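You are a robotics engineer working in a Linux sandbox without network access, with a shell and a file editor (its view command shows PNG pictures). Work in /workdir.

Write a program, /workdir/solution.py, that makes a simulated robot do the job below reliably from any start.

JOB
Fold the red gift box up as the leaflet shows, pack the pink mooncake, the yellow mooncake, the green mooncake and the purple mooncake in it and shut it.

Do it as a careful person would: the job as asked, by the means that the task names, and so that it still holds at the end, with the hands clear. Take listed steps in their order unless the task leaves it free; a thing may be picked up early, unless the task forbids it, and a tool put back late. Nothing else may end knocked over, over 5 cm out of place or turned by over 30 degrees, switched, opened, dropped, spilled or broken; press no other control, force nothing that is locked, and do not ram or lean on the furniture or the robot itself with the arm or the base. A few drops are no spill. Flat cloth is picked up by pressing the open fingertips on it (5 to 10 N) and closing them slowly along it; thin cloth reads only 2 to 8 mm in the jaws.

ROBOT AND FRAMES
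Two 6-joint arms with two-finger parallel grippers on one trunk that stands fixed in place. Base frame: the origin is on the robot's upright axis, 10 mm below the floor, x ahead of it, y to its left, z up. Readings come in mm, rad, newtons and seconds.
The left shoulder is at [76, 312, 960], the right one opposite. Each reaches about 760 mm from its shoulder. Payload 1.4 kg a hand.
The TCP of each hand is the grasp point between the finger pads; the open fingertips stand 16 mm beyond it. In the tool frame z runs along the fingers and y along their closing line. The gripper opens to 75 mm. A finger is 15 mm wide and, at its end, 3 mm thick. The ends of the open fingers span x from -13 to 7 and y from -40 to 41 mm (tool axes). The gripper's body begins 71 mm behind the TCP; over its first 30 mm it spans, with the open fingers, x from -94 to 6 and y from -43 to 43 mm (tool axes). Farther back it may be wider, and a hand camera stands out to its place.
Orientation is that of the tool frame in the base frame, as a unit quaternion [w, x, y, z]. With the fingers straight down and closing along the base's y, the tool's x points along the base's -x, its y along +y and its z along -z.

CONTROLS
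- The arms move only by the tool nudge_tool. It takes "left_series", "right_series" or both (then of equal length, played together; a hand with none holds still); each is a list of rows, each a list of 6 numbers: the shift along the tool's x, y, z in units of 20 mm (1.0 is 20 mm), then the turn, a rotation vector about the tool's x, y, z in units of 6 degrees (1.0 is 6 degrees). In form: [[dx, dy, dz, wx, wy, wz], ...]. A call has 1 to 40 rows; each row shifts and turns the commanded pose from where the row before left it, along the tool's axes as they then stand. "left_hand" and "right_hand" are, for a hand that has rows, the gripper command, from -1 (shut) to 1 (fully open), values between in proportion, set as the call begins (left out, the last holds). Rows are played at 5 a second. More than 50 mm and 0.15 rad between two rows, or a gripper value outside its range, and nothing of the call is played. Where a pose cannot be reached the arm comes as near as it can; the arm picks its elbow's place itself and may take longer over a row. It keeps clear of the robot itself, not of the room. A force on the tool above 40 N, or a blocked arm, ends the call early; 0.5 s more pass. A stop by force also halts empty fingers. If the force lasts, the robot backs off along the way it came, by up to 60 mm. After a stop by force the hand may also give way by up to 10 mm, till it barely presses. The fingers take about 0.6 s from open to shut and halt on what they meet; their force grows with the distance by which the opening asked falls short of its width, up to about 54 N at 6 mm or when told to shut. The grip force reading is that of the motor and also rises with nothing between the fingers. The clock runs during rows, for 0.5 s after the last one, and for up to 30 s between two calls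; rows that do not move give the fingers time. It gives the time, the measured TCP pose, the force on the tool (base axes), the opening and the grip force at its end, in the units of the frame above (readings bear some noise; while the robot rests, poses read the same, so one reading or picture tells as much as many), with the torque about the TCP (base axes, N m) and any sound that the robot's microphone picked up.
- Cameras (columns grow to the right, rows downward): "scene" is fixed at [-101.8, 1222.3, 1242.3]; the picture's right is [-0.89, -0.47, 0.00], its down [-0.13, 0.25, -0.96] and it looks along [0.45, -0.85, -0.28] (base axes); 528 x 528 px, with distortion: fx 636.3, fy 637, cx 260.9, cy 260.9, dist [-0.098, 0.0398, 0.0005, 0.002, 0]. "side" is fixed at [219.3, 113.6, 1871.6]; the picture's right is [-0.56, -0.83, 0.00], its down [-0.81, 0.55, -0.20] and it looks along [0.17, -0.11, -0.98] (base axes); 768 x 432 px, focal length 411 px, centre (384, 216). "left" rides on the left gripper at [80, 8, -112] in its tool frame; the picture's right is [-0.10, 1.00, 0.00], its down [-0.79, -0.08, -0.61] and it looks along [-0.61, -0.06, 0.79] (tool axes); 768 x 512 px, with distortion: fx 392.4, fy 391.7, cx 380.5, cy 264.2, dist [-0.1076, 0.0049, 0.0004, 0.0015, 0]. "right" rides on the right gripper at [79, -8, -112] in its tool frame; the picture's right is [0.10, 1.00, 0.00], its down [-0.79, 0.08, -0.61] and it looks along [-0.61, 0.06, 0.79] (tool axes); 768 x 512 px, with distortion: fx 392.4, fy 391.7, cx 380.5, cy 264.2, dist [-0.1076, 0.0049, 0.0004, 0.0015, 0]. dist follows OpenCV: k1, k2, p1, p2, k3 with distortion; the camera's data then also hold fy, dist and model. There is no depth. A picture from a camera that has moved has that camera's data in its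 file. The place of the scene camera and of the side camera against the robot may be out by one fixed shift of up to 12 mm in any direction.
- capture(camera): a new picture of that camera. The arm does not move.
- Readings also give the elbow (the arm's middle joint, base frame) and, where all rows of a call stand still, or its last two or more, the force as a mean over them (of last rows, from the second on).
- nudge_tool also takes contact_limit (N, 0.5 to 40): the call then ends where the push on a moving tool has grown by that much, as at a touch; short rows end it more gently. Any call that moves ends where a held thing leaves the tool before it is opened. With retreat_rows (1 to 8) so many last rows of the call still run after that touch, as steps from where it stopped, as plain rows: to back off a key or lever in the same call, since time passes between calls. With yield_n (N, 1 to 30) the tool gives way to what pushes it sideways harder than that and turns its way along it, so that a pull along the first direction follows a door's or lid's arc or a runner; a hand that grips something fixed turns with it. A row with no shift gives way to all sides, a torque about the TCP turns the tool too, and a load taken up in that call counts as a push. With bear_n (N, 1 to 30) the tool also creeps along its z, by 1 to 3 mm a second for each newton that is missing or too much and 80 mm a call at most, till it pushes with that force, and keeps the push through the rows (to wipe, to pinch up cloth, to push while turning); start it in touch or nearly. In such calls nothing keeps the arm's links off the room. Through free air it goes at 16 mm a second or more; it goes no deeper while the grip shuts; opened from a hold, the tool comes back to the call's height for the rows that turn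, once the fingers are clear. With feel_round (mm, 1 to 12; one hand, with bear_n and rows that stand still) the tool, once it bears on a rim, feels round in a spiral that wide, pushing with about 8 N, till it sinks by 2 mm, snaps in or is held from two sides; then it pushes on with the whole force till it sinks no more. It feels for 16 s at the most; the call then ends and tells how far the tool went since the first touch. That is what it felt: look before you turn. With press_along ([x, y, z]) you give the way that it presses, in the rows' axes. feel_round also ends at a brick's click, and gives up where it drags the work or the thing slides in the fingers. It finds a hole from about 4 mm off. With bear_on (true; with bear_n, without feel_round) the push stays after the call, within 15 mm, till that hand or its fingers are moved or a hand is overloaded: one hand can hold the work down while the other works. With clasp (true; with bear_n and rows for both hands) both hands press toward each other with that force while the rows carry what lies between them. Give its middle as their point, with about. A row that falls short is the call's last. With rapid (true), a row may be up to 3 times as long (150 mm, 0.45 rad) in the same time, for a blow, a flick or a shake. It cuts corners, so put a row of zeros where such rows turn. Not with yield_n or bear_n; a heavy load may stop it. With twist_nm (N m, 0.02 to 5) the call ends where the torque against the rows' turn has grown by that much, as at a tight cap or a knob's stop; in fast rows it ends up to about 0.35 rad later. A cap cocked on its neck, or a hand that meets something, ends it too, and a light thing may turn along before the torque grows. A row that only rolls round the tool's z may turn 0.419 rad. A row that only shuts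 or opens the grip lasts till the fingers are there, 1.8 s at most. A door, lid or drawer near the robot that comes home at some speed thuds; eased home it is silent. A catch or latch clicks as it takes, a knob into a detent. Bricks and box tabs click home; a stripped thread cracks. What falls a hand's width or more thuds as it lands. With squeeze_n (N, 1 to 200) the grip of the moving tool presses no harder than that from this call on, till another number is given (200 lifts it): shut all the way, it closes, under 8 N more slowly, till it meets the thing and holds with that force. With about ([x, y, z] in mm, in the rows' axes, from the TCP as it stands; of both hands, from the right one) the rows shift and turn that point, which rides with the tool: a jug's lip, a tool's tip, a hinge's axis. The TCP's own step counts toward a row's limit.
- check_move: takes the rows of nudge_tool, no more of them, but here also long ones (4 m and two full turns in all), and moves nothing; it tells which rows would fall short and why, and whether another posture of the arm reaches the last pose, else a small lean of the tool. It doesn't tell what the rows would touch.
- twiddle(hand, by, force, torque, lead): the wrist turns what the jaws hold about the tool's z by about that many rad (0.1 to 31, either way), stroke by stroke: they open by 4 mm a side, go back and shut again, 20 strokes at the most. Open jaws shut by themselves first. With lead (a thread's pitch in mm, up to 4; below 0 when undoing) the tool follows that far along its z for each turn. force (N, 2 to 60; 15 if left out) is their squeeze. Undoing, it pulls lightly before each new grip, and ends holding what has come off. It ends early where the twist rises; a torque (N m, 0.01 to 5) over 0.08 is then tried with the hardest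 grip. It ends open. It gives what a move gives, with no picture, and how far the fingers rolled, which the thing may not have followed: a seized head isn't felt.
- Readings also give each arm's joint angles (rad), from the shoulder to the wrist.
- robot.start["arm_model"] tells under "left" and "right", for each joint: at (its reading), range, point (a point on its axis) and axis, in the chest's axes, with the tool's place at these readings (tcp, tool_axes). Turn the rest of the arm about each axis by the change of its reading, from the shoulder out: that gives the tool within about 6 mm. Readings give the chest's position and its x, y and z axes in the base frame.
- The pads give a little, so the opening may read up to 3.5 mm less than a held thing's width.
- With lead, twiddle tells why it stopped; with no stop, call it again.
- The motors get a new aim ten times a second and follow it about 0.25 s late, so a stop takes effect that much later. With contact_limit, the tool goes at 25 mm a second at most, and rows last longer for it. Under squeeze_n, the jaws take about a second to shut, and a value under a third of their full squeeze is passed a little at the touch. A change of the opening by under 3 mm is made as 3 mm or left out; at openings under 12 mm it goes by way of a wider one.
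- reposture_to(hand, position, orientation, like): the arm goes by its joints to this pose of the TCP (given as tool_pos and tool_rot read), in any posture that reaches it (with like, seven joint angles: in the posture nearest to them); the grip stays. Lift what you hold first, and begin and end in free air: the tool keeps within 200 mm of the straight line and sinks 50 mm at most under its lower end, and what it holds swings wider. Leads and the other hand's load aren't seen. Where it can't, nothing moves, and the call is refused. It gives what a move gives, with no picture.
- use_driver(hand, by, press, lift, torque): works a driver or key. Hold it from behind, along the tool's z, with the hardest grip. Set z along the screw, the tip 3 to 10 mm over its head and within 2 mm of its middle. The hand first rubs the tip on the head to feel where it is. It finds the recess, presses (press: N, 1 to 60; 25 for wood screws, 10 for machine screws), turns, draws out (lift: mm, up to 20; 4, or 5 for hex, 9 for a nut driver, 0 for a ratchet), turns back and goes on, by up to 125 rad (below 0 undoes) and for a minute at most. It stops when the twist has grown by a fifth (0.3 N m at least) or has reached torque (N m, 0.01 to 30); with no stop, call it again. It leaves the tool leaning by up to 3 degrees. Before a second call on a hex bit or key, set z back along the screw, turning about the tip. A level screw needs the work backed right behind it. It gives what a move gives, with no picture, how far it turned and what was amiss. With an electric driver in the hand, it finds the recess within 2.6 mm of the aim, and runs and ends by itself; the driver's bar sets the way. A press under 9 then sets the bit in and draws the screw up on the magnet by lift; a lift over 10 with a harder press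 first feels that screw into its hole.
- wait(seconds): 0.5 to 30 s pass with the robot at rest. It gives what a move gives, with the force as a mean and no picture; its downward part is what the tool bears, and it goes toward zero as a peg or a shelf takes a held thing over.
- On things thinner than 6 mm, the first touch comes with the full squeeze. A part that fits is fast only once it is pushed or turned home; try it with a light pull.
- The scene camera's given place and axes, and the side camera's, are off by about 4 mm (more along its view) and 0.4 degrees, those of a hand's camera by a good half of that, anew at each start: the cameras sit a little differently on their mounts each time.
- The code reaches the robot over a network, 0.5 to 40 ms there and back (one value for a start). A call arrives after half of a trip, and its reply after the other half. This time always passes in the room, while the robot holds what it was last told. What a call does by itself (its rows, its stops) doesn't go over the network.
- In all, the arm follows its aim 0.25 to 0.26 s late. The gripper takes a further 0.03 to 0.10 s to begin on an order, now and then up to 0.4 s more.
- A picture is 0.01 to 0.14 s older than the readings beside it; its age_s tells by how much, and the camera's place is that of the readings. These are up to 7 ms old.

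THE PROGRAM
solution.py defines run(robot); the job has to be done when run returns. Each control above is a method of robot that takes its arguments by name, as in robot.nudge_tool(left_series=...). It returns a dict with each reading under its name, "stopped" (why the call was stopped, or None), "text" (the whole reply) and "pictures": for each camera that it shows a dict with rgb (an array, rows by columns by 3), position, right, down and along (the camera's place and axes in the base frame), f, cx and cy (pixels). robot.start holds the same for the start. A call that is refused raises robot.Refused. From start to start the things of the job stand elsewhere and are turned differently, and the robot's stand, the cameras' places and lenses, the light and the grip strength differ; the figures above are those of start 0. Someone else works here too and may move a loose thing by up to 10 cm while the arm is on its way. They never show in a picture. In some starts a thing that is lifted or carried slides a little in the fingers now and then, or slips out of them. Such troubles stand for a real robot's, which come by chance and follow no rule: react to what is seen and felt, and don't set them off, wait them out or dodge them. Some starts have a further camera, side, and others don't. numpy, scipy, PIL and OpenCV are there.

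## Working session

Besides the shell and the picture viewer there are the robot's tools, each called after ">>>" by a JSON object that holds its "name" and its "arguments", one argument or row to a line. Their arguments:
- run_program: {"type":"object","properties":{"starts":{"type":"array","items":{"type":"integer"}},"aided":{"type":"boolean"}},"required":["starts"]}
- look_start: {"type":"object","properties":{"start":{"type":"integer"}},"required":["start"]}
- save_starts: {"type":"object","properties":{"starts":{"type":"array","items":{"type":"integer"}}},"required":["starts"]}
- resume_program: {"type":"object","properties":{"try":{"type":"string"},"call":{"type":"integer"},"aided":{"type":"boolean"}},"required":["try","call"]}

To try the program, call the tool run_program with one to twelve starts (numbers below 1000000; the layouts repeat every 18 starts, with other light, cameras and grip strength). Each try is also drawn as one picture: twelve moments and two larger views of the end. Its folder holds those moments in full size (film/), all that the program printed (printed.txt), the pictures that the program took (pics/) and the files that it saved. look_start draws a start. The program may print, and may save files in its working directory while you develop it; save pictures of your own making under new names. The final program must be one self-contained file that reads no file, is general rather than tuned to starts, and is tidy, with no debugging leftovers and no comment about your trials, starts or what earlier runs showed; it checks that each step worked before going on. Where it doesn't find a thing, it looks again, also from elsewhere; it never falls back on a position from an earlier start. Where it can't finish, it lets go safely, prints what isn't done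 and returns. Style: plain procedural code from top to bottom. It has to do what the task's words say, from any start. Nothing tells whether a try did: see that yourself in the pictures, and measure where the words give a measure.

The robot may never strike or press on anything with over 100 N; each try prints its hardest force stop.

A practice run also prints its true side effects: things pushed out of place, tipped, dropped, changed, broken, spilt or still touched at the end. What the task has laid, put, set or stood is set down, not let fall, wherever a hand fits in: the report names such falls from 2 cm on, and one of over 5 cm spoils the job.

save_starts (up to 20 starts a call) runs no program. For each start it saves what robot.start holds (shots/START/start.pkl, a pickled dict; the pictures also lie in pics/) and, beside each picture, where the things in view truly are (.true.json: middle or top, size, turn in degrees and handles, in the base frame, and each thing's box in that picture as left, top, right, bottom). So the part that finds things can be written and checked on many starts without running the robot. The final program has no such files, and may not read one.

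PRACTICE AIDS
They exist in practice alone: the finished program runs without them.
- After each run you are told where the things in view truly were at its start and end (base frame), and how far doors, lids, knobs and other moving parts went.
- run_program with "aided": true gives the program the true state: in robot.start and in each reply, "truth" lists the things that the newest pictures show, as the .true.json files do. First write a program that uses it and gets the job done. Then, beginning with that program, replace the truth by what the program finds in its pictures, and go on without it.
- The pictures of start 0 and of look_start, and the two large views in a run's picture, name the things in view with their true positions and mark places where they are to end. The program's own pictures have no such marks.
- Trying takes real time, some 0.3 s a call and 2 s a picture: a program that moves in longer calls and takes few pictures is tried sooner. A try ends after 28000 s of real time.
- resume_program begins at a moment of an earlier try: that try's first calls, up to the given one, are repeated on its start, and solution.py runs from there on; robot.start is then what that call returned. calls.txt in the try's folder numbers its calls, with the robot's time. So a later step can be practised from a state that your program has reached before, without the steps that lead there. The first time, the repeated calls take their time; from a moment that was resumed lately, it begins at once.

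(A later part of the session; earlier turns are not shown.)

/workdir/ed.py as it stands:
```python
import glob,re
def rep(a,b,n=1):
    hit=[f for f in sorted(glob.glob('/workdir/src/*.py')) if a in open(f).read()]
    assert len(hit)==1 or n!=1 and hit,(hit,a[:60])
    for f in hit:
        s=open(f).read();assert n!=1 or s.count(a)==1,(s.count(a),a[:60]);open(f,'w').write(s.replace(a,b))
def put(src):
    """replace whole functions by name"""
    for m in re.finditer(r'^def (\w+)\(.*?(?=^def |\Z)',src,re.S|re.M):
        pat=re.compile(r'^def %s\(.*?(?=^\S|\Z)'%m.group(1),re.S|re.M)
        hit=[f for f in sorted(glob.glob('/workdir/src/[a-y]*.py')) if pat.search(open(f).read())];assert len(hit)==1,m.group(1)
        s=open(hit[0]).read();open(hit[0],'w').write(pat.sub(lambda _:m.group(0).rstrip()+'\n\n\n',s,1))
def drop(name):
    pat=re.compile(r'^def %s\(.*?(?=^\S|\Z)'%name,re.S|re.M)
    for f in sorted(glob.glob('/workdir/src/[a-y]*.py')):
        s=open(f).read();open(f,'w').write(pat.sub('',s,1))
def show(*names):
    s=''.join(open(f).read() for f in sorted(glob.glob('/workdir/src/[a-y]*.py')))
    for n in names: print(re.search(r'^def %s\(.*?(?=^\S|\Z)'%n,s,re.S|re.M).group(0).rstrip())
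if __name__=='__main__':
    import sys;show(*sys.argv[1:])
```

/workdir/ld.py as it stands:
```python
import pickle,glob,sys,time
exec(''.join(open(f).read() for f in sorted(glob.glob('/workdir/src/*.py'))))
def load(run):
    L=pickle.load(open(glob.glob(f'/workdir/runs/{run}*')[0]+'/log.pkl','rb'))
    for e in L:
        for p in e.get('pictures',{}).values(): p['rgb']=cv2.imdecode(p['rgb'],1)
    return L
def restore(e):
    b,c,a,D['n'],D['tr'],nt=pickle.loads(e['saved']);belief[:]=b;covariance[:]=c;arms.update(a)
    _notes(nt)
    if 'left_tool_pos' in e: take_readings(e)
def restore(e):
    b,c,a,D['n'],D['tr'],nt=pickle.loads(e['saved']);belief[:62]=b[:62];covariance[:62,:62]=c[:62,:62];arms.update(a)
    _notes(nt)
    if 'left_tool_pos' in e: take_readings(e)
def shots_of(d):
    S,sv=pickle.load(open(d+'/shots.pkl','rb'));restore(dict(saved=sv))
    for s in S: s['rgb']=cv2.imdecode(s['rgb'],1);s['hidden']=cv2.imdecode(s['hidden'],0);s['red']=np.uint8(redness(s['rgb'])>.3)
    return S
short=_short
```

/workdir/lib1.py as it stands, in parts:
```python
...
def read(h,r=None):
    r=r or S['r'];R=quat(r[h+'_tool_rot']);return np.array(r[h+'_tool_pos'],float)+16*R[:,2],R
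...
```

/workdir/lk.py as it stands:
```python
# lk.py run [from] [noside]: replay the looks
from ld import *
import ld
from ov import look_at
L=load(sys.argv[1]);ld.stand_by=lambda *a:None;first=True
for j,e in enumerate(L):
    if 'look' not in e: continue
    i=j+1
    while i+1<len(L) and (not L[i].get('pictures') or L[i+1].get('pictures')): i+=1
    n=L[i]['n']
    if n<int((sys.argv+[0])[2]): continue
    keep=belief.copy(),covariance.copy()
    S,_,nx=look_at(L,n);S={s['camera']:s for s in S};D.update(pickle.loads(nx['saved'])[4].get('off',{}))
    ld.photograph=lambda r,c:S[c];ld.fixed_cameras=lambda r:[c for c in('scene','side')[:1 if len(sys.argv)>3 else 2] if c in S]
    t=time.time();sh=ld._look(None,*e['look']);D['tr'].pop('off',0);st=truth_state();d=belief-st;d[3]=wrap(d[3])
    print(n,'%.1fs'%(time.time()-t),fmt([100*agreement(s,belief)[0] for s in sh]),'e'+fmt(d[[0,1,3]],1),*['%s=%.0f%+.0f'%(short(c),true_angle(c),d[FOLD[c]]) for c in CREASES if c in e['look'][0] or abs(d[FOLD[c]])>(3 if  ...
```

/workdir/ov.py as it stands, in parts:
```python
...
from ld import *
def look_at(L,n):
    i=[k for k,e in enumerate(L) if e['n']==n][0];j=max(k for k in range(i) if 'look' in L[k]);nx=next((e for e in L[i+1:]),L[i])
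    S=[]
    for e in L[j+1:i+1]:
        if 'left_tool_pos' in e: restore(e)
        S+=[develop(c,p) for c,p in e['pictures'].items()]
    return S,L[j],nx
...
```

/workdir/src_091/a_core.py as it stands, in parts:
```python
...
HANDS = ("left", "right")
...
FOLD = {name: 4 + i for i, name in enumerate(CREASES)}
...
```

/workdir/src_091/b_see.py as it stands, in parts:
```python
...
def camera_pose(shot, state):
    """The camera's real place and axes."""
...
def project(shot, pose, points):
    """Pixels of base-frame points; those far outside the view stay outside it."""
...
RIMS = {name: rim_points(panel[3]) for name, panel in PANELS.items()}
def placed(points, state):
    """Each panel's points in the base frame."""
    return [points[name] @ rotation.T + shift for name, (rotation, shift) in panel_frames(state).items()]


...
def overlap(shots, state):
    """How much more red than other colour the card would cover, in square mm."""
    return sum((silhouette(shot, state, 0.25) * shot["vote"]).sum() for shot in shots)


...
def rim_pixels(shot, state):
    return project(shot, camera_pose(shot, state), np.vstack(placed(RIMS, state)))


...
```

```bash
cd /workdir && ./w 092_start217 206 345 f
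```

```text
206 LOOK (78 100 100) e(0.3 0.4 -0.5) RFE=85-3 RBE=73+4
206 STEP raising the side walls t=0 BL=719,-532,873/-127 BW=73 FW=90 GM=442,-635,753/140 L=1 LBE=79 LFE=87 LLW=1 PM=238,-540,753/10 PM=419,-525,753/148 RBE=73 RFE=85 RGB=
207 bear_do l(42 -70 26)e(-1 0 0)F(0 -1 14)g2.8/22 
208 lift_ou r(220 -22 95)e(1 -2 -1)F(0 0 1)LIM-0.06 
209 lift_ou l(42 -70 68)e(1 3 -2)F(0 -1 -1)g2.8/22 FW=74 RGB=425,-148,762/-97t17 
210 lift_ou r(211 -22 49)e(0 1 1)F(-1 -2 1) FW=71 RGB=426,-150,765/-97t19 
211 lift_ou r(140 -22 41)e(3 -2 -3)F(3 2 -2) RGB=426,-146,763/-96t18 ROW=3 
212 lift_ou l(42 -70 26)e(2 3 5)F(1 0 1)g2.8/21 r(140 -22 41)e(1 -1 0)F(2 2 -2) FW=89 RGB=430,-148,744/-97t1 RIW=4 ROW=8 RWT=4 
213 bear_do l(44 -67 31)e(2 -3 -4)F(-1 0 11)g2.8/21 ROW=10 
214 lift_ou r(57 -22 98)e(6 0 -2)F(5 2 0) RBE=91 RFE=90 ROW=90 RWT=6 
215 lift_ou r(211 -22 123)e(-1 1 0)F(0 0 -1) RFE=86 RIW=1 ROW=47 RWT=1 
219 LOOK (92 100 100) e(0.5 0.5 -0.3) BW=73+0 ROW=47+1 RFE=86-7 RBE=91-14
220 clasp r(44 -64 70)e(0 0 0)F(1 0 1)g45.1/0 RBE=78 
221 clasp r(42 -65 30)e(2 -4 -1)F(1 0 0)g45.1/0 
222 clasp r(42 -64 30)e(1 -1 -3)F(0 -2 1)g15.4/0 
223 grip r (0, 25) (43 -65 27) g2.5/26 
224 clasp l(44 -70 28)e(-3 4 2)F(1 1 4)g2.8/22 
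225 grip l (45,) (45 -73 28) g45.4/0 
226 clasp l(194 -70 156)e(1 1 0)F(0 0 -1)g45.4/0 
227 bear_do r(43 -65 27)e(2 -1 -2)F(0 0 10)g2.4/26 
228 lift_ou l(220 -22 95)e(2 -4 -1)F(1 0 1) 
229 lift_ou r(43 -65 69)e(3 7 0)F(0 0 -1)g2.4/26 FW=70 RGB=433,-154,764/-98t19 
230 lift_ou l(211 -22 49)e(0 -2 4)F(0 0 0) 
231 lift_ou l(140 -22 40)e(2 -2 -1)F(1 0 0) LIW=2 LOW=5 LWT=2 
232 lift_ou r(43 -65 27)e(3 2 1)F(1 0 2)g2.4/26 l(140 -22 40)e(0 -3 -1)F(0 2 -2) FW=89 LIW=4 LOW=10 LWT=5 RGB=433,-153,743/-99t1 
233 bear_do r(45 -63 28)e(3 -2 -3)F(1 1 9)g2.5/26 
234 lift_ou l(57 -22 98)e(7 4 -3)F(6 -3 2) LBE=91 LFE=92 LIW=3 LOW=91 LWT=7 
235 lift_ou l(211 -22 122)e(1 4 -1)F(-1 -1 -1) LFE=87 LOW=47 LWT=1 
239 LOOK (69 100 100) e(0.4 0.0 -0.2) BW=73+1 LOW=47+1 RFE=86-7
239 STEP locking the side walls t=0 BL=719,-532,873/-127 BW=73 FW=89 GM=442,-635,753/140 L=1 LBE=79 LFE=87 LIW=1 LLW=1 LOW=47 LWT=1 PM=238,-540,753/10 PM=419,-525,753/148
240 bear_do r(45 -68 25)e(0 0 0)F(1 1 13)g2.4/26 
241 straigh l(45 123 96)e(17 9 4)F(5 -5 0)LIM-0.55 BW=78 RGB=436,-160,742/-102 
242 straigh l(45 75 112)e(-2 -2 -8)F(-1 5 -1)LIM-0.08 BW=92 L=3 LBE=88 LLW=4 RBE=88 ROW=43 
243 straigh l(200 70 150)e(-1 6 -1)F(0 0 -1)LIM-0.23 BW=86 LLW=1 RBE=83 
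247 LOOK (38 99 100) e(0.8 -0.9 -0.7) BW=86+1 LBE=88-13 RFE=86-7
248 roll_in r(45 -68 25)e(1 -1 -1)F(2 1 10)g2.5/26 FW=87 
249 roll_in l(220 5 43)e(-3 -3 -1)F(0 0 1)g52.0/0 LOW=44 
250 roll_in l(116 5 76)e(-11 2 6)F(1 0 -1)g51.9/0 BW=83 LBE=90 LFE=90 LIW=8 LOW=90 LWT=10 
251 roll_in l(81 5 57)e(-7 -1 -3)F(1 -2 3)g52.2/1 LIW=13 LWT=79 
252 roll_in l(86 5 20)e(-15 8 12)F(2 -3 2)g52.1/0 BW=85 LIW=31 LWT=91 
253 grip l (26,) (80 12 33) g26.5/2 LIW=46 LWT=98 
254 roll_in l(82 0 4)e(-3 12 23)F(3 -5 4)g26.5/2 LIW=50 
255 grip l (0, 45, 1.2) (81 11 26) g18.1/46 L=-2 LIW=65 LWT=96 
256 grip l (0, 4, 1.2) (81 11 26) g18.7/8 
257 grip l (0, 45, 1.2) (81 11 26) g17.8/50 LIW=68 LWT=94 
258 grip l (0, 4, 1.2) (81 11 27) g18.3/7 
259 grip l (0, 45, 1.2) (81 11 26) g17.4/50 LIW=71 LWT=92 
260 grip l (0, 4, 1.2) (81 11 26) g17.9/8 
261 grip l (0, 45, 1.2) (81 11 26) g16.9/50 LIW=74 LWT=90 
262 grip l (0, 4, 1.2) (81 11 26) g17.4/7 
263 grip l (0, 45, 1.2) (81 11 26) g16.5/50 LIW=77 LWT=88 
264 grip l (0, 4, 1.2) (81 11 27) g16.9/8 LOW=89 
265 grip l (0, 45, 1.2) (81 11 27) g15.9/50 LIW=80 LWT=85 
266 grip l (0, 4, 1.2) (81 11 27) g16.4/7 
267 grip l (0, 45, 1.2) (82 12 27) g15.5/50 LIW=84 LWT=83 
268 grip l (0, 4, 1.2) (82 11 27) g15.9/8 
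269 grip l (0, 45, 1.2) (82 12 27) g14.8/50 LIW=87 LWT=81 
270 grip l (0, 4, 1.2) (82 12 27) g15.3/7 
271 roll_in l(85 24 12)e(0 -6 10)F(0 -1 1)g16.9/4 LIW=91 LOW=90 LWT=76 
272 roll_in l(85 28 15)e(-1 -11 3)F(0 -2 8)g17.1/6 
273 grip l (14,) (84 17 18) g15.9/15 LIW=93 
274 grip l (0, 20, 1.2) (84 17 18) g15.4/17 LIW=95 LWT=74 
275 roll_in l(85 28 15)e(0 -11 2)F(2 -3 8)g15.3/17 
276 grip l (14,) (84 18 18) g15.4/11 
277 grip l (0, 45, 1.2) (86 18 18) g8.6/34 LIW=112 LWT=68 
278 roll_in l(85 30 17)e(0 -14 -1)F(-1 -1 9)g8.6/34 
279 grip l (14,) (86 11 4) g13.8/0 LIW=107 LWT=70 
280 grip l (0, 20, 1.2) (86 11 4) g8.7/34 LIW=110 
281 roll_in l(85 32 19)e(1 -23 -16)F(-1 -1 10)g8.7/34 
282 grip l (14,) (85 9 2) g13.4/0 LIW=108 
283 grip l (0, 45, 1.2) (86 10 2) g8.5/50 LIW=112 LWT=68 
284 roll_in l(85 32 19)e(1 -23 -17)F(0 -2 14)g8.5/50 
285 grip l (14,) (85 9 2) g15.0/2 LIW=106 LWT=70 
286 grip l (0, 30, 1.2) (86 9 2) g8.8/34 LIW=110 
287 roll_in l(86 9 4)e(0 6 5)F(1 2 -1)g8.6/34 
288 grip l (40,) (80 10 8) g39.7/0 LIW=87 LOW=88 
289 roll_in l(150 -20 130)e(3 8 -1)F(0 3 0)g39.6/0 LIW=64 LOW=52 LWT=52 RBE=80 
293 LOOK (72 100 100) e(0.4 0.3 -0.8) LOW=52-1 LWT=52+29 LIW=64+35 LBE=89-14
294 bear_do r(48 -69 23)e(0 0 0)F(0 -1 11)g2.5/26 
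295 straigh l(45 103 105)e(13 10 9)F(6 -5 1)LIM-0.67 L=1 LBE=82 LLW=4 RGB=438,-165,742/-104 
296 straigh l(45 76 112)e(-4 0 6)F(2 -3 1)LIM-0.34 BW=93 L=4 LBE=88 RBE=88 
297 straigh l(200 70 150)e(1 2 -2)F(0 1 -1)LIM-0.54 BW=86 LLW=1 RBE=83 
301 LOOK (60 100 100) e(0.2 -0.2 -0.1) BW=86+1 LWT=52+27 LIW=64+34 LBE=88-13
302 roll_in r(47 -70 22)e(0 -1 0)F(-1 2 11)g2.5/26 FW=84 
303 roll_in l(220 5 43)e(-2 -5 -2)F(1 0 2)g51.9/0 LOW=50 
304 roll_in l(116 5 76)e(-18 -2 7)F(0 0 0)g51.9/0 LBE=84 
305 roll_in l(81 5 57)e(-1 -11 2)F(1 -5 6)g51.7/0 LFE=81 LOW=45 LWT=55 
306 roll_in l(86 5 20)e(-2 3 5)F(3 -4 1)g51.9/0 LBE=88 LFE=88 LIW=87 LOW=11 LWT=73 
307 grip l (26,) (87 7 26) g25.9/0 LBE=93 LFE=93 LOW=16 LWT=75 
308 roll_in l(82 0 4)e(0 7 9)F(3 -3 1)g25.9/1 BW=85 LIW=96 LWT=82 
309 grip l (0, 45, 1.2) (85 5 12) g2.5/50 LBE=91 LFE=90 LIW=89 LOW=10 LWT=73 
310 grip l (0, 4, 1.2) (84 5 12) g3.3/6 LIW=66 LOW=17 LWT=55 
311 roll_in l(85 24 12)e(4 -13 -11)F(-1 1 -2)g3.2/5 BW=91 LIW=63 LOW=12 LWT=52 
312 roll_in l(85 28 15)e(3 -18 -17)F(-2 -1 8)g3.0/4 
313 grip l (14,) (87 10 -1) g13.8/0 BW=89 LBE=85 LFE=85 LIW=60 LWT=49 
314 grip l (0, 20, 1.2) (88 11 -1) g2.6/21 LBE=90 LFE=89 
315 roll_in l(85 28 15)e(3 -17 -16)F(-1 0 5)g2.6/21 
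316 grip l (14,) (88 11 -1) g13.4/0 LBE=85 LFE=84 
317 grip l (0, 45, 1.2) (88 11 -1) g2.3/50 LBE=90 LFE=90 
318 roll_in l(85 30 17)e(2 -21 -20)F(-3 0 9)g2.2/50 
319 grip l (14,) (87 9 -2) g13.9/0 BW=87 LBE=85 LFE=84 
320 grip l (0, 20, 1.2) (88 9 -2) g2.6/21 LBE=89 LFE=89 
321 roll_in l(85 32 19)e(2 -25 -22)F(-4 3 12)g2.5/21 
322 grip l (14,) (86 7 -4) g13.2/0 LBE=86 LFE=85 
323 grip l (0, 45, 1.2) (88 7 -4) g2.3/50 LBE=88 LFE=88 
324 roll_in l(85 32 19)e(3 -25 -23)F(-1 -1 11)g2.3/50 
325 grip l (14,) (87 6 -4) g14.1/0 LBE=84 LFE=83 
326 grip l (0, 30, 1.2) (88 6 -4) g2.4/30 LBE=88 LFE=88 
327 roll_in l(88 6 -2)e(0 5 4)F(-2 4 -1)g2.3/30 
328 grip l (40,) (83 7 3) g40.3/0 LBE=79 LFE=84 LIW=57 LOW=7 LWT=46 
329 roll_in l(150 -20 130)e(6 7 -5)F(1 -1 -2)g40.3/0 LIW=55 LOW=17 
333 LOOK (66 99 100) e(0.2 1.3 -1.0) LOW=17-1 LWT=45-2 LIW=55+2
334 carry r(43 -91 22)e(0 7 2)F(1 3 -1)g2.5/25 BW=84 RBE=80 RGB=417,-146,742/-95 
338 LOOK (47 96 100) e(1.0 0.8 -0.5)
339 bear_do r(46 -68 25)e(4 -1 -2)F(0 2 12)g2.4/26 
340 straigh l(45 103 105)e(-5 -5 3)F(3 -7 1) 
341 straigh l(45 76 112)e(-1 -3 -7)F(-1 5 -1) BW=88 RBE=84 
342 straigh l(200 70 150)e(-2 1 -3)F(0 3 0) 
```

```bash
cd /workdir && ./w 092_start253 253 300 f; ./w 092_start217 43 125 f | grep -i "carry\|STEP\|place\|LOOK"; python3 ed.py choose_place 2>/dev/null; cat src/e_place.py
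```

```text
253 LOOK (67 96 100) e(1.2 -1.0 -0.6) BW=73+0 LOW=47+0 LBE=91-10
253 STEP locking the side walls t=0 BL=719,-532,880/-127 BW=73 FW=90 GM=449,-636,759/140 L=1 LBE=91 LFE=87 LIW=1 LLW=1 LOW=47 LWT=1 PM=238,-540,759/10 PM=416,-524,759/148
254 bear_do r(44 -67 25)e(1 0 0)F(-1 0 15)g2.4/27 
255 straigh l(45 123 96)e(2 -1 8)F(2 -5 1)LIM-0.50 BW=80 LBE=79 RGB=437,-142,749/-101 
256 straigh l(45 74 112)e(1 -3 -10)F(0 1 0)LIM-0.00 BW=92 LBE=88 LLW=3 RBE=88 ROW=44 
257 straigh l(200 70 150)e(-1 3 1)F(-1 1 -1)LIM-0.18 BW=86 LLW=1 LOW=42 LWT=7 RBE=83 
261 LOOK (35 89 100) e(1.9 -2.2 0.2) BW=86+0 LWT=7-7 LBE=88-7
262 roll_in r(42 -70 25)e(1 -2 -1)F(-1 2 12)g2.4/26 FW=88 
263 roll_in l(220 5 43)e(1 -4 0)F(1 1 1)g52.0/0 LOW=44 LWT=1 
264 roll_in l(116 5 76)e(-10 6 8)F(1 0 0)g52.0/0 LBE=90 LFE=90 LIW=8 LOW=90 LWT=9 
265 roll_in l(81 5 57)e(-6 0 -4)F(1 -2 3)g52.0/1 LIW=13 LWT=79 
266 roll_in l(86 5 20)e(-15 8 13)F(1 -3 3)g52.0/0 LIW=31 LOW=87 LWT=91 
267 grip l (26,) (82 12 34) g24.4/3 LIW=49 LOW=90 LWT=98 
268 roll_in l(82 0 4)e(-2 13 23)F(3 -4 4)g24.0/3 LIW=54 
269 grip l (0, 45, 1.2) (82 12 26) g18.0/47 LIW=65 LWT=96 
270 grip l (0, 4, 1.2) (82 12 26) g18.8/6 L=-2 
271 grip l (0, 45, 1.2) (82 12 26) g17.6/49 LIW=69 LWT=93 
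272 grip l (0, 4, 1.2) (82 12 26) g18.4/6 
273 grip l (0, 45, 1.2) (82 12 26) g16.8/50 LIW=73 LWT=90 
274 grip l (0, 4, 1.2) (82 12 26) g17.6/6 
275 grip l (0, 45, 1.2) (82 12 26) g16.4/49 LIW=78 LWT=87 
276 grip l (0, 4, 1.2) (82 12 26) g16.8/8 
277 grip l (0, 45, 1.2) (83 12 26) g16.0/49 LIW=82 LWT=85 
278 grip l (0, 4, 1.2) (83 12 26) g16.4/7 
279 grip l (0, 45, 1.2) (83 12 26) g15.2/50 LIW=85 LWT=82 
280 grip l (0, 4, 1.2) (83 12 26) g15.6/7 
281 grip l (0, 45, 1.2) (83 12 26) g14.8/50 LIW=88 LWT=80 
282 grip l (0, 4, 1.2) (83 12 26) g15.2/7 
283 grip l (0, 45, 1.2) (83 12 26) g14.0/50 LIW=92 LWT=78 
284 grip l (0, 4, 1.2) (83 12 26) g14.4/7 
285 roll_in l(85 24 12)e(2 -4 10)F(1 -2 2)g15.6/4 LIW=96 LWT=74 
286 roll_in l(85 28 15)e(2 -10 2)F(-1 -1 6)g16.0/4 
287 grip l (14,) (86 18 18) g15.2/8 
288 grip l (0, 20, 1.2) (89 18 17) g9.2/15 LIW=110 LWT=70 
289 roll_in l(85 28 15)e(4 -10 2)F(0 -3 7)g8.8/19 
290 grip l (14,) (87 15 10) g14.8/4 LIW=102 LWT=72 
291 grip l (0, 45, 1.2) (89 16 10) g8.4/50 BW=85 LIW=110 LWT=70 
292 roll_in l(85 30 17)e(3 -16 -9)F(-1 -2 12)g8.4/50 
293 grip l (14,) (90 11 4) g15.2/4 
 SOUND ['heard: click, click']
294 grip l (0, 20, 1.2) (89 11 2) g8.8/31 LIW=98 LWT=82 
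295 roll_in l(89 10 4)e(0 4 3)F(-2 2 -1)g8.8/32 
296 grip l (40,) (86 12 7) g39.6/0 BW=87 
297 roll_in l(150 -20 130)e(3 8 -1)F(-1 3 2)g39.6/0 L=-5 
43 STEP laying the blank ready t=0 GM=643,-143,753/172 PM=238,-540,753/10 PM=448,-28,753/-154 RGB=333,-282,742/-99 YM=509,-553,753/121
48 LOOK (99 39 100 100) e(0.0 0.0 0.0)
79 LOOK (94 66 100 100) e(-0.4 -0.1 -0.1)
88 LOOK (45 95 100 100) e(0.0 0.5 -0.8)
88 STEP raising the back wall t=0 BL=719,-532,873/-127 GM=442,-635,753/140 PM=238,-540,753/10 PM=419,-525,753/148 RGB=415,-145,742/-96 YM=509,-553,753/121
107 LOOK (45 88 100 100) e(-0.4 0.6 -0.6) RLW=13+1
122 LOOK (82 92 92 100) e(-0.1 1.0 -0.4) BW=47-0
122 STEP raising the front wall t=0 BL=719,-532,873/-127 BW=47 GM=442,-635,753/140 L=1 PM=238,-540,753/10 PM=419,-525,753/148 RGB=413,-142,742/-96 RLW=18 YM=509,-553,753/
# ---------------------------------------------------------------- laying the blank ready

NEAR, FAR = 338, 395  # how far ahead the box lies for raising its first walls, and for the rest
OUTLINE = np.vstack([rim[::8, :2] for rim in RIMS.values()])


def distance_from(zone):
    """A map of how far each place is from a zone."""
    return cv2.distanceTransform(np.uint8(~zone), cv2.DIST_L2, 5) * CELL


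def room_for(place, heading):
    """The x, y and heading nearest to these at which the blank lies on the table, clear of leaflet and robot."""
    room = distance_from((notes["leaflet"] > 0) | (GRID[..., 0] <= CHEST - 35))
    places, axes = GRID[np.linalg.norm(GRID - place, axis=-1) < 250], turn("z", -heading)[:2, :2]
    crowding = np.maximum(10 - pick(room, cells(places[:, None] + OUTLINE @ axes)), 0).sum(1)
    overhang = np.maximum(-on_table(places[:, None] + FACES["floor"][:, :2] @ axes).min(1), 0)
    cost = np.linalg.norm((places - place) * [1.5, 1], axis=1) + 3 * crowding + 20 * overhang
    return np.r_[places[cost.argmin()], heading]


def work_place():
    """Where the first walls are raised: straight ahead if there is room, else aside and turned to the robot."""
    x, y, heading = room_for((NEAR, 0), -90)
    return x, y, heading + y / 24


def route():
    """The stages by which the blank is slid to where it is folded."""
    x, y, heading = work_place()
    swing, shift = wrap(heading - belief[3]), (x, y) - belief[:2]
    shares = np.linspace(0, 1, int(max(abs(swing) / 40, np.linalg.norm(shift) / 130)) + 2)[1:]
    return [room_for(belief[:2] + shift * share, belief[3] + swing * share) for share in shares]


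def out_of_the_way():
    """A map of the places where a mooncake is safe from the sliding blank and the folding hands."""
    stages, swept = np.array([belief[PLACE], *route()]), 0
    for stage in np.arange(0, len(stages) - 0.9, 0.25):
        x, y, heading = between(stage, range(len(stages)), stages)
        swept = swept + footprint(np.r_[x, y, belief[2], heading, belief[4:]])
    ahead, aside = GRID[..., 0] - FAR, GRID[..., 1] - stages[-1, 1]
    left, right = (np.interp(ahead, (-110, -80, 110, 140), (285, 350, 350, by_lid)) for by_lid in (235, 285))
    return (distance_from(swept > 0) > 40) & ((aside > left) | (aside < -right))


def next_move():
    """How to move a mooncake out of the way, or else to where the other hand can take it on; or None."""
    safe, bare = out_of_the_way(), widened(footprint(belief), 20) == 0
    shared = bare & (stretch_to("left", GRID) < 640) & (stretch_to("right", GRID) < 640)
    say('awkward', [colour for colour in cakes if pick(safe, cells(cakes[colour][None]))[0] < 0.5])
    for zone, colour in product((safe, safe | shared), sorted(cakes, key=lambda name: cakes[name][0])):
        plan = pick(zone, cells(cakes[colour][None]))[0] < 0.5 and plan_move(colour, zone)
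        if plan:
            return plan


def make_room(robot):
    """Move the mooncakes that are in the way."""
    for _ in range(12):
        plan = next_move()
        if plan is None:
            return
        move_cake(robot, *plan)


def too_far():
    """The mooncakes that lie beyond where a hand can grasp them."""
    return [colour for colour, cake in cakes.items()
            if min(stretch_to(hand, cake) for hand in HANDS) > 620 and not plan_move(colour, out_of_the_way())]


def sweep_nearer(robot, colour):
    """With the side of the outstretched fingers, push a far mooncake inward and toward the robot."""
    cake = cakes[colour]
    hand = "left" if cake[1] > 0 else "right"
    s, bearing, stretch = SIDE[hand], bearing_of(hand, cake), stretch_to(hand, cake)

    def beside(aside, height):
        swing = turn("z", bearing + np.degrees(s * aside / stretch))
        place = [60, -300 * s, belief[2]] + swing @ [min(stretch + 8 - aside / 3, 747), 0, height]
        return place, swing @ turn("y", -58) @ DOWN @ turn("z", 90 * s), FREE

    if min(clearance(beside(aside, 25), 0, notes["leaflet"]) for aside in (-55, 0, 50)) > 0:
        move(robot, {hand: [beside(-55, 120), beside(-55, 45)]}, gap=0, rest=0.2)
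        move(robot, {hand: [beside(-55, 17), beside(-25, 17), beside(50, 17), beside(42, 45)]}, speed=35)
        move(robot, {hand: [beside(40, 120)]})
        park(robot, [hand])
        find_cake(robot, colour)


def drag(robot, x, y, heading):
    """Slide the blank over the table under a fingertip of each hand."""
    swing, start, shift = wrap(heading - belief[3]), belief[:3].copy(), np.r_[x, y, belief[2]] - belief[:3]

    def spot(hand, share):
        return start + share * shift + turn("z", swing * (share - 0.5)) @ [0, -108 * SIDE[hand], 0]

    def way(hand, share, height=0.0, push=0.0):
        ahead = spot(hand, share + 0.01) - spot(hand, share)
        tool = turn("x", 35 * SIDE[hand]) @ turn("z", 90 * SIDE[hand]) @ DOWN
        slant = 0.55 * ahead / (np.linalg.norm(ahead) + 1e-6) - UP
        return spot(hand, share) + sole(tool) + (CARD + height) * UP, tool, push * slant

    move(robot, {hand: [way(hand, 0, 100), way(hand, 0, 14)] for hand in HANDS}, gap=0, rest=0.2)
    move(robot, {hand: [way(hand, 0, -2), (*way(hand, 0)[:2], -9 * UP)] for hand in HANDS}, speed=35)
    move(robot, {hand: [way(hand, share, 0, 9) for share in np.linspace(0, 1, 7)] for hand in HANDS}, speed=70)
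    move(robot, {hand: [(*where(hand), -8 * UP), way(hand, 1, 4), way(hand, 1, 60)] for hand in HANDS})
    belief[PLACE] = x, y, wrap(heading)


def lies_in_place():
    return (np.abs(wrap(route()[0] - belief[PLACE])) < [12, 20, 5]).all()


def lay_ready(robot):
    """Bring the blank before the robot, lid away from it, and the mooncakes to either side."""
    look(robot)
    make_room(robot)
    for _ in until(lambda: lies_in_place() and not too_far(), 14, "the things could not be laid ready"):
        if lies_in_place():
            sweep_nearer(robot, too_far()[0])
        else:
            drag(robot, *route()[0])
        keep_track(look(robot, slid=20))
        make_room(robot)
    x, y, heading = work_place()
    notes["place"] = max(x, FAR), y, heading
```

```bash
cd /workdir && ./w 092_start214 251 316 f | cut -c1-150
```

```text
251 LOOK (97 100 100) e(-0.1 -1.6 -0.5) BW=77-1 LOW=47+1 LBE=92-8 RFE=88-9 RBE=75+8
251 STEP locking the side walls t=0 BW=77 FW=89 GM=584,255,760/-4 LBE=92 LFE=88 LIW=1 LOW=47 LWT=1 PM=443,373,760/-168 PM=489,-374,760/82 RBE=75 RFE=8
252 bear_do r(48 -67 29)e(0 0 0)F(-1 1 13)g2.7/27 
253 straigh l(45 119 98)e(0 -5 -5)F(0 4 0) LBE=76 
254 straigh l(45 74 112)e(0 -1 -6)F(1 4 -1) BW=88 LBE=84 RBE=84 ROW=43 
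255 straigh l(200 70 150)e(0 0 -3)F(0 0 -1) LOW=44 
259 LOOK (90 100 100) e(-0.2 -1.8 -0.3) BW=87+0 RFE=88-9
260 roll_in r(47 -68 28)e(1 -1 -2)F(-2 2 9)g2.7/27 FW=85 
261 roll_in l(220 5 43)e(-1 -8 -3)F(1 0 0)g52.1/0 
262 roll_in l(116 5 76)e(-7 1 6)F(2 -1 -2)g52.1/0 LBE=90 LFE=90 LIW=6 LOW=90 LWT=7 
263 roll_in l(81 5 57)e(-3 0 -4)F(1 0 2)g52.2/0 LIW=12 LOW=89 LWT=91 RGB=387,-7,749/-91 
264 roll_in l(86 5 20)e(-11 5 5)F(1 -2 1)g52.2/1 BW=86 LIW=44 LWT=96 
265 grip l (26,) (78 9 25) g27.4/1 LIW=60 
266 roll_in l(82 0 4)e(-7 10 9)F(1 -1 4)g25.3/5 LIW=65 
267 grip l (0, 45, 1.2) (77 9 13) g18.6/38 LIW=88 LWT=81 
268 grip l (0, 4, 1.2) (77 9 13) g18.8/7 
269 grip l (0, 45, 1.2) (81 9 13) g9.3/36 LIW=110 LWT=70 
270 grip l (0, 4, 1.2) (81 9 12) g9.7/8 
 SOUND ['heard: click, click']
271 roll_in l(85 24 12)e(0 -9 -1)F(1 -4 8)g9.7/3 FW=87 LIW=100 LOW=90 LWT=81 
272 roll_in l(84 15 12)e(-1 0 -2)F(-1 2 -2)g9.7/4 RGB=388,-8,752/-91t2 
273 grip l (40,) (85 12 10) g39.5/0 
274 roll_in l(150 -20 130)e(7 6 -2)F(0 -1 -2)g39.5/0 
278 LOOK (94 97 92) e(-1.4 0.6 -0.9) LOW=90+0 LWT=81-1 LIW=98+1 RFE=88-9
279 clasp l(44 -65 70)e(1 -1 -3)F(0 0 2)g45.4/0 
280 clasp l(42 -65 30)e(4 -4 -3)F(0 1 1)g45.4/0 
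281 clasp l(42 -64 30)e(2 0 -2)F(2 -2 0)g15.8/0 
282 grip l (0, 25) (44 -63 29) g2.9/26 RGB=387,-9,749/-91 
283 clasp r(53 -65 29)e(-1 2 2)F(-2 4 -2)g2.9/25 RGB=387,-12,750/-92 
284 grip r (45,) (51 -63 32) g44.6/0 FW=89 
285 clasp r(203 -65 157)e(2 0 2)F(0 -1 -1)g44.6/0 BW=87 
286 bear_do l(43 -62 29)e(3 -2 -3)F(-1 -1 12)g2.7/25 
287 lean_li r(35 36 148)e(0 -5 -4)F(1 -1 0) 
288 lean_li r(35 127 128)e(4 -7 -7)F(1 -4 0) BW=84 L=-32 
289 lean_li r(150 0 160)e(2 6 9)F(0 2 0) BW=87 L=-15 
293 LOOK (100 99 96) e(0.1 -1.5 -0.6) L=-15+1 RFE=88-10
294 roll_in l(49 -66 26)e(2 -1 -2)F(-1 1 13)g2.7/25 
295 roll_in r(220 5 43)e(0 -8 -1)F(1 0 1)g52.2/0 RGB=386,-10,752/-92t3 
296 roll_in r(116 5 76)e(-9 1 10)F(0 0 0)g52.1/0 RBE=90 RFE=90 RIW=6 ROW=90 RWT=7 
297 roll_in r(81 5 57)e(-2 3 0)F(0 1 1)g52.2/1 RIW=12 RWT=85 
298 roll_in r(86 5 20)e(-10 7 8)F(0 -1 2)g52.2/1 RGB=386,-10,749/-92 RIW=38 ROW=88 RWT=98 
299 grip r (26,) (78 11 29) g25.3/3 RIW=57 
300 roll_in r(82 0 4)e(-6 12 13)F(1 -2 5)g25.3/2 FW=87 RIW=62 
301 grip r (0, 45, 1.2) (77 11 16) g20.1/38 RIW=79 RWT=86 
302 grip r (0, 4, 1.2) (77 11 16) g20.5/7 
303 grip r (0, 45, 1.2) (77 11 16) g18.8/39 RIW=84 RWT=83 
304 grip r (0, 4, 1.2) (77 11 16) g19.2/7 
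305 grip r (0, 45, 1.2) (78 11 16) g16.9/38 RIW=91 RWT=78 
306 grip r (0, 4, 1.2) (78 11 16) g17.3/7 
307 grip r (0, 45, 1.2) (82 11 16) g9.1/43 RIW=110 RWT=71 
308 grip r (0, 4, 1.2) (81 11 16) g9.7/8 
 SOUND ['heard: click, click']
309 roll_in r(85 24 12)e(0 -7 -1)F(0 -3 3)g9.7/5 RIW=100 ROW=90 RWT=81 
310 roll_in r(85 17 13)e(-1 0 1)F(-2 2 -4)g9.7/5 FW=89 RGB=387,-9,752/-91t2 
311 grip r (40,) (86 15 14) g39.7/0 
312 roll_in r(150 -20 130)e(6 7 1)F(1 0 -2)g39.7/0 
316 LOOK (72 98 84) e(-1.6 -1.7 -0.1) ROW=90+0 RWT=80-0 RIW=99+0
316 STEP packing the mooncakes t=0 BW=89 FW=89 GM=584,255,760/-4 L=-15 LBE=90 LFE=90 LIW=98 LOW=90 LWT=81 PM=443,373,760/-168 PM=489,-374,760/82 RBE=9
```

View /workdir/runs/092_start217_aided/film.png

```text
The path /workdir/runs/092_start217_aided/film.png does not exist. Please provide a valid path.
```

```bash
cd /workdir && ls -d runs/092*; ls runs/092_start217*/film
```

```text
runs/092_start200
runs/092_start212
runs/092_start213
runs/092_start214
runs/092_start215
runs/092_start216
runs/092_start217
runs/092_start233
runs/092_start235
runs/092_start253
00_0s.png
01_65s.png
02_115s.png
03_211s.png
04_360s.png
05_459s.png
06_577s.png
07_653s.png
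08_817s.png
09_960s.png
10_963s.png
11_1025s.png
```

View /workdir/runs/092_start217/film.png

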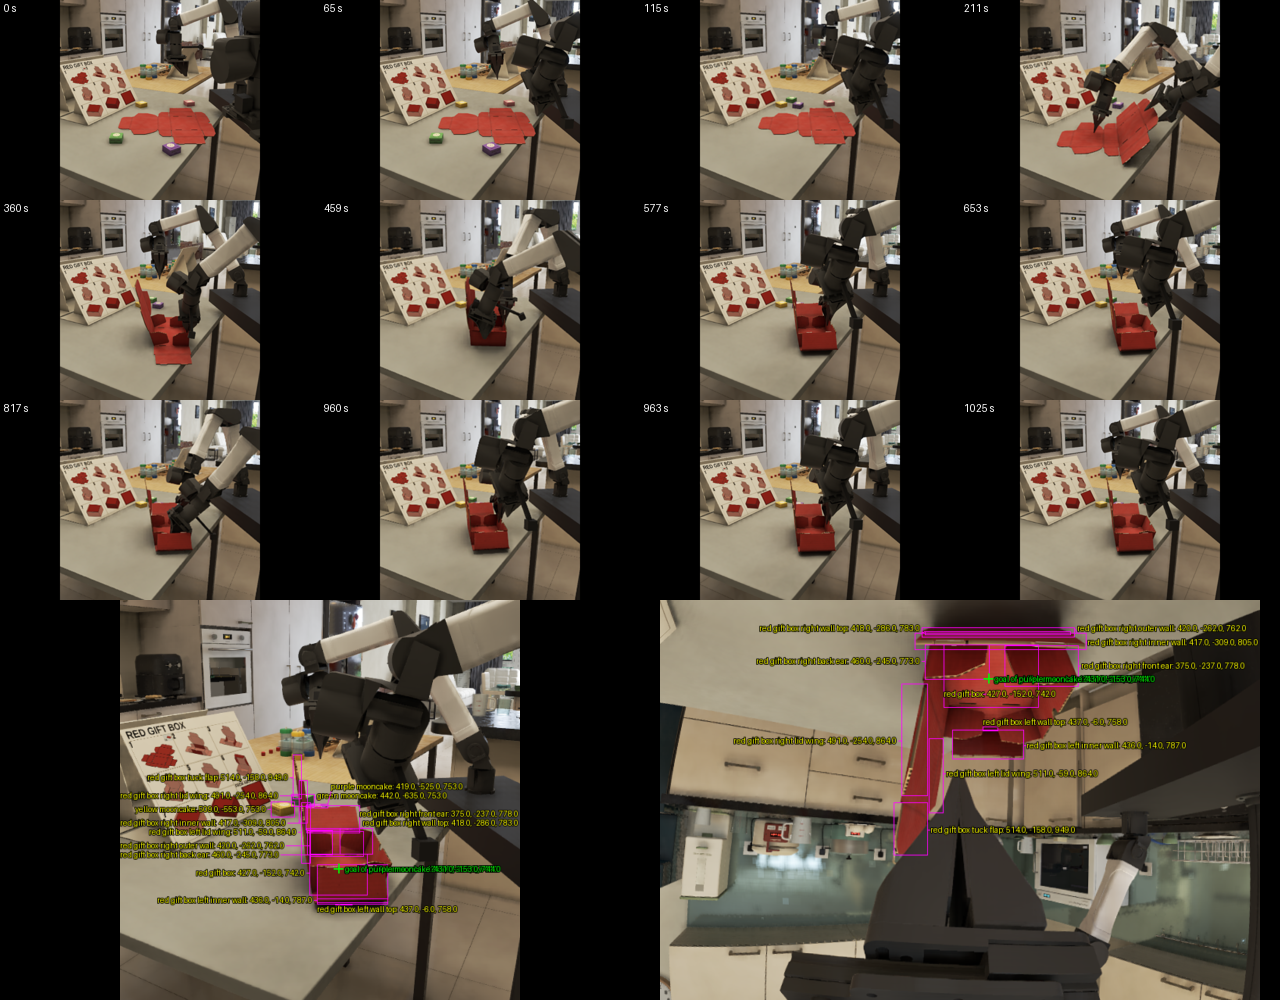

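```bash
cd /workdir && python3 - <<'E'
s=open('ov.py').read()
s=s.replace("def look_at(L,n):","""class _One:
    def __init__(o,p): o.p=p
    def capture(o,camera): return {'pictures':{camera:o.p}}
_photo=photograph
def develop(c,p): return _photo(_One(p),c)
def look_at(L,n):""")
open('ov.py','w').write(s)
s=open('lk.py').read()
s=s.replace("ld.fixed_cameras=lambda r:[c for c in('scene','side')[:1 if len(sys.argv)>3 else 2] if c in S]","ld.start_afresh=lambda *a:None;ld.fixed_shots=lambda r:[S[c] for c in('scene','side')[:1 if len(sys.argv)>3 else 2] if c in S]")
open('lk.py','w').write(s)
E
python3 ov.py 092_start212 480 left,right,scene,side 420
```

```text
(no output)
```

View /workdir/v/m.png

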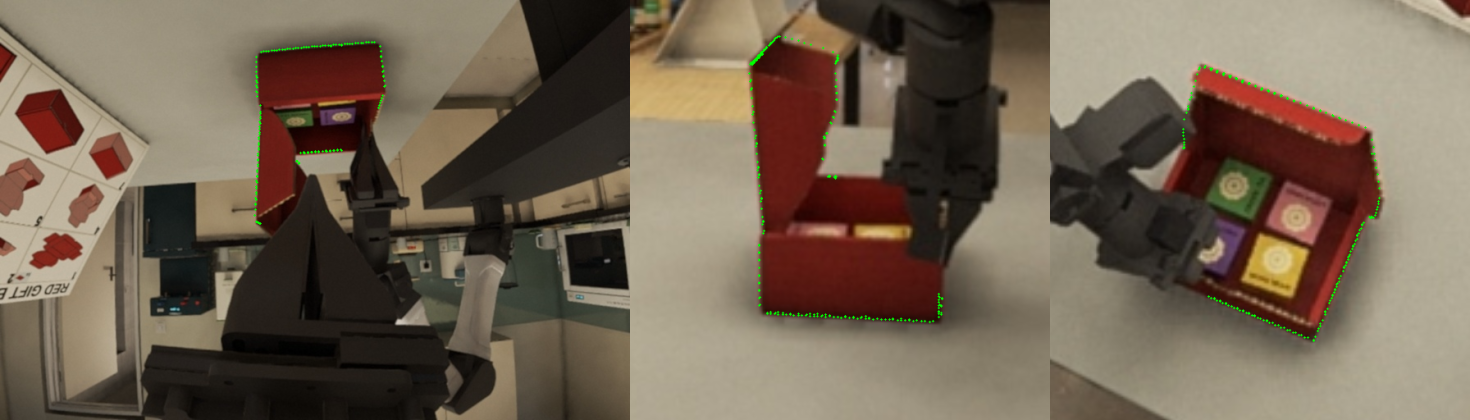

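```bash
cd /workdir && cat > t.py <<'E'
from ov import *
L=load('092_start212')
S,le,nx=look_at(L,480);st=pickle.loads(nx['saved'])[0]
print(le['look'])
ims=[]
for s in S:
    t=st.copy();t[FOLD['tuck flap']]=47
    im=s['rgb'][...,::-1].copy();im[s['hidden']>0]=im[s['hidden']>0]*.7+[60,0,0]
    P=rim_pixels(s,t);c=project(s,camera_pose(s,t),np.vstack(placed(RIMS,t)[4:5])).mean(0);z=3 if s['camera'] in HANDS else 6
    M=np.array([[z,0,256-z*c[0]],[0,z,256-z*c[1]]]);im=cv2.warpAffine(im,M,(512,512));P=P*z+M[:,2]
    for p in P[::2]: cv2.circle(im,tuple(np.int32(p).tolist()),1,(0,255,0),-1)
    ims.append(im)
cv2.imwrite('v/m.png',np.hstack(ims))
for a in range(0,130,10):
    t=st.copy();t[FOLD['tuck flap']]=a;print(a,[round(overlap([s],t)) for s in S])
E
python3 t.py
```

```text
({'tuck flap': 49, 'lid': 0}, 4)
0 [18139, 12519, 8881]
10 [18139, 12456, 10570]
20 [18160, 12842, 12525]
30 [18160, 13283, 14202]
40 [18177, 13665, 14113]
50 [18177, 13792, 14024]
60 [18177, 13665, 14113]
70 [18177, 13665, 14202]
80 [18177, 13538, 14202]
90 [18177, 13729, 14202]
100 [18177, 13920, 14202]
110 [18177, 14047, 14202]
120 [18177, 14174, 14202]
```

View /workdir/v/m.png

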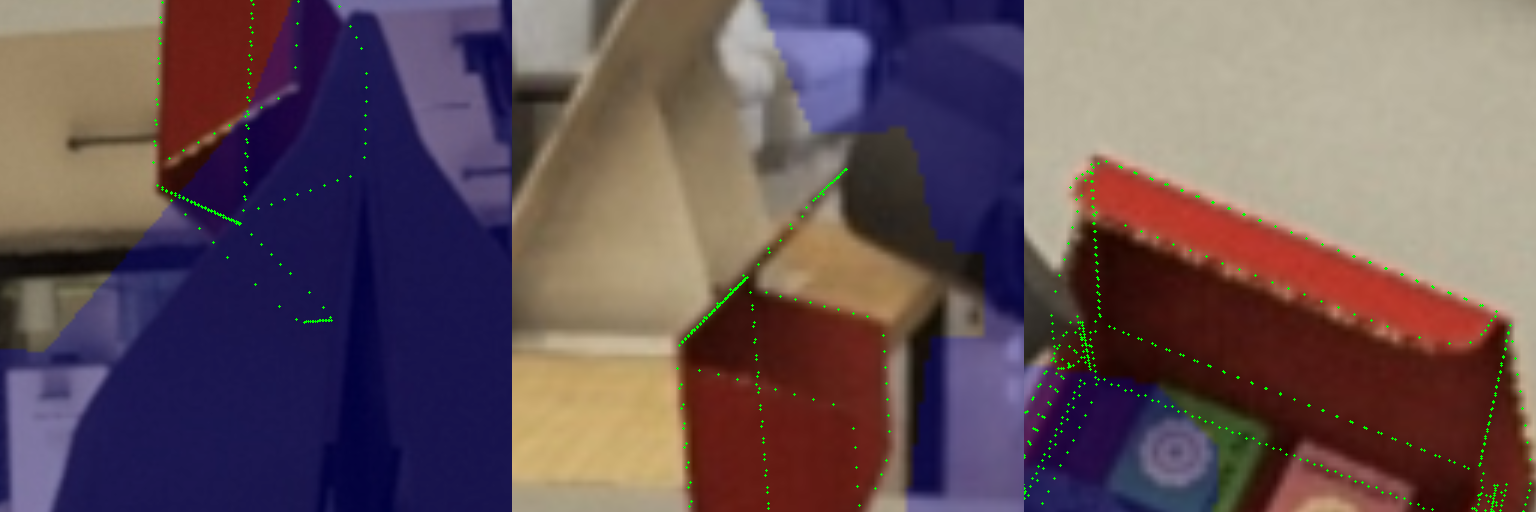

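```bash
cd /workdir && cat > rs.py <<'E'
# rs.py runs...: statistics of the inner-wall roll
import sys,glob,re
for r in sys.argv[1:]:
  for d in sorted(glob.glob(f'runs/{r}*')):
    try: T=open(d+'/out.txt').read().split('\n')
    except: continue
    o=[];cur=None
    for l in T:
        m=re.match(r'(\d+) roll_\w+ +([lr])\(82 0 \d+\)e\((\S+) (\S+) (\S+)\)',l)
        if m: cur=dict(h=m[2],n=m[1],z=m[5],g=[],p=0,c='',zz='');o.append(cur);continue
        if cur is None: continue
        m=re.search(r'grip . \(0, 4, 1.2\) \(\S+ \S+ (\S+)\) g([\d.]+)',l)
        if m: cur['g'].append(float(m[2]));cur['zz']=m[1]
        if re.search(r'roll_\w+ +[lr]\(8[45] (24|28|3\d) ',l): cur['p']+=1
        if 'click' in l and 'SOUND' in l: cur['c']+='c'*l.count('click')
        if 'LOOK' in l: cur=None
    if o: print(d[5:],' | '.join(f"{c['n']}{c['h']} z{c['z']}>{c['zz']} n{len(c['g'])} g{(c['g'] or [0])[-1]:.0f} p{c['p']} {c['c']}" for c in o[:4]))
E
python3 rs.py 086 087 088 089 090 092
```

```text
092_start200 282l z13>15 n4 g10 p2 cc | 322r z10>13 n3 g10 p1 cc
092_start212 279l z10>13 n2 g9 p2 cc
092_start213 271l z11>14 n3 g10 p1 cc | 307r z12>15 n1 g9 p2 cc
092_start214 266l z9>12 n2 g10 p1 cc | 300r z13>16 n4 g10 p1 cc
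092_start215 283l z13>16 n2 g10 p1 cc | 317r z10>13 n1 g10 p1 cc
092_start216 292l z11>14 n1 g10 p1 cc | 324r z9>12 n1 g9 p2 cc
092_start217 254l z23>27 n8 g15 p6  | 308l z9>12 n1 g3 p6  | 353l z5>9 n1 g3 p6  | 409l z6>9 n1 g3 p6 
092_start233 285l z9>13 n2 g10 p1 cc | 319r z15>17 n5 g10 p1 cc
092_start235 378l z9>12 n1 g10 p1 cc | 410r z12>15 n2 g10 p1 cc
092_start253 268l z23>26 n8 g14 p4 cc | 323r z9>12 n1 g10 p1 cc
```

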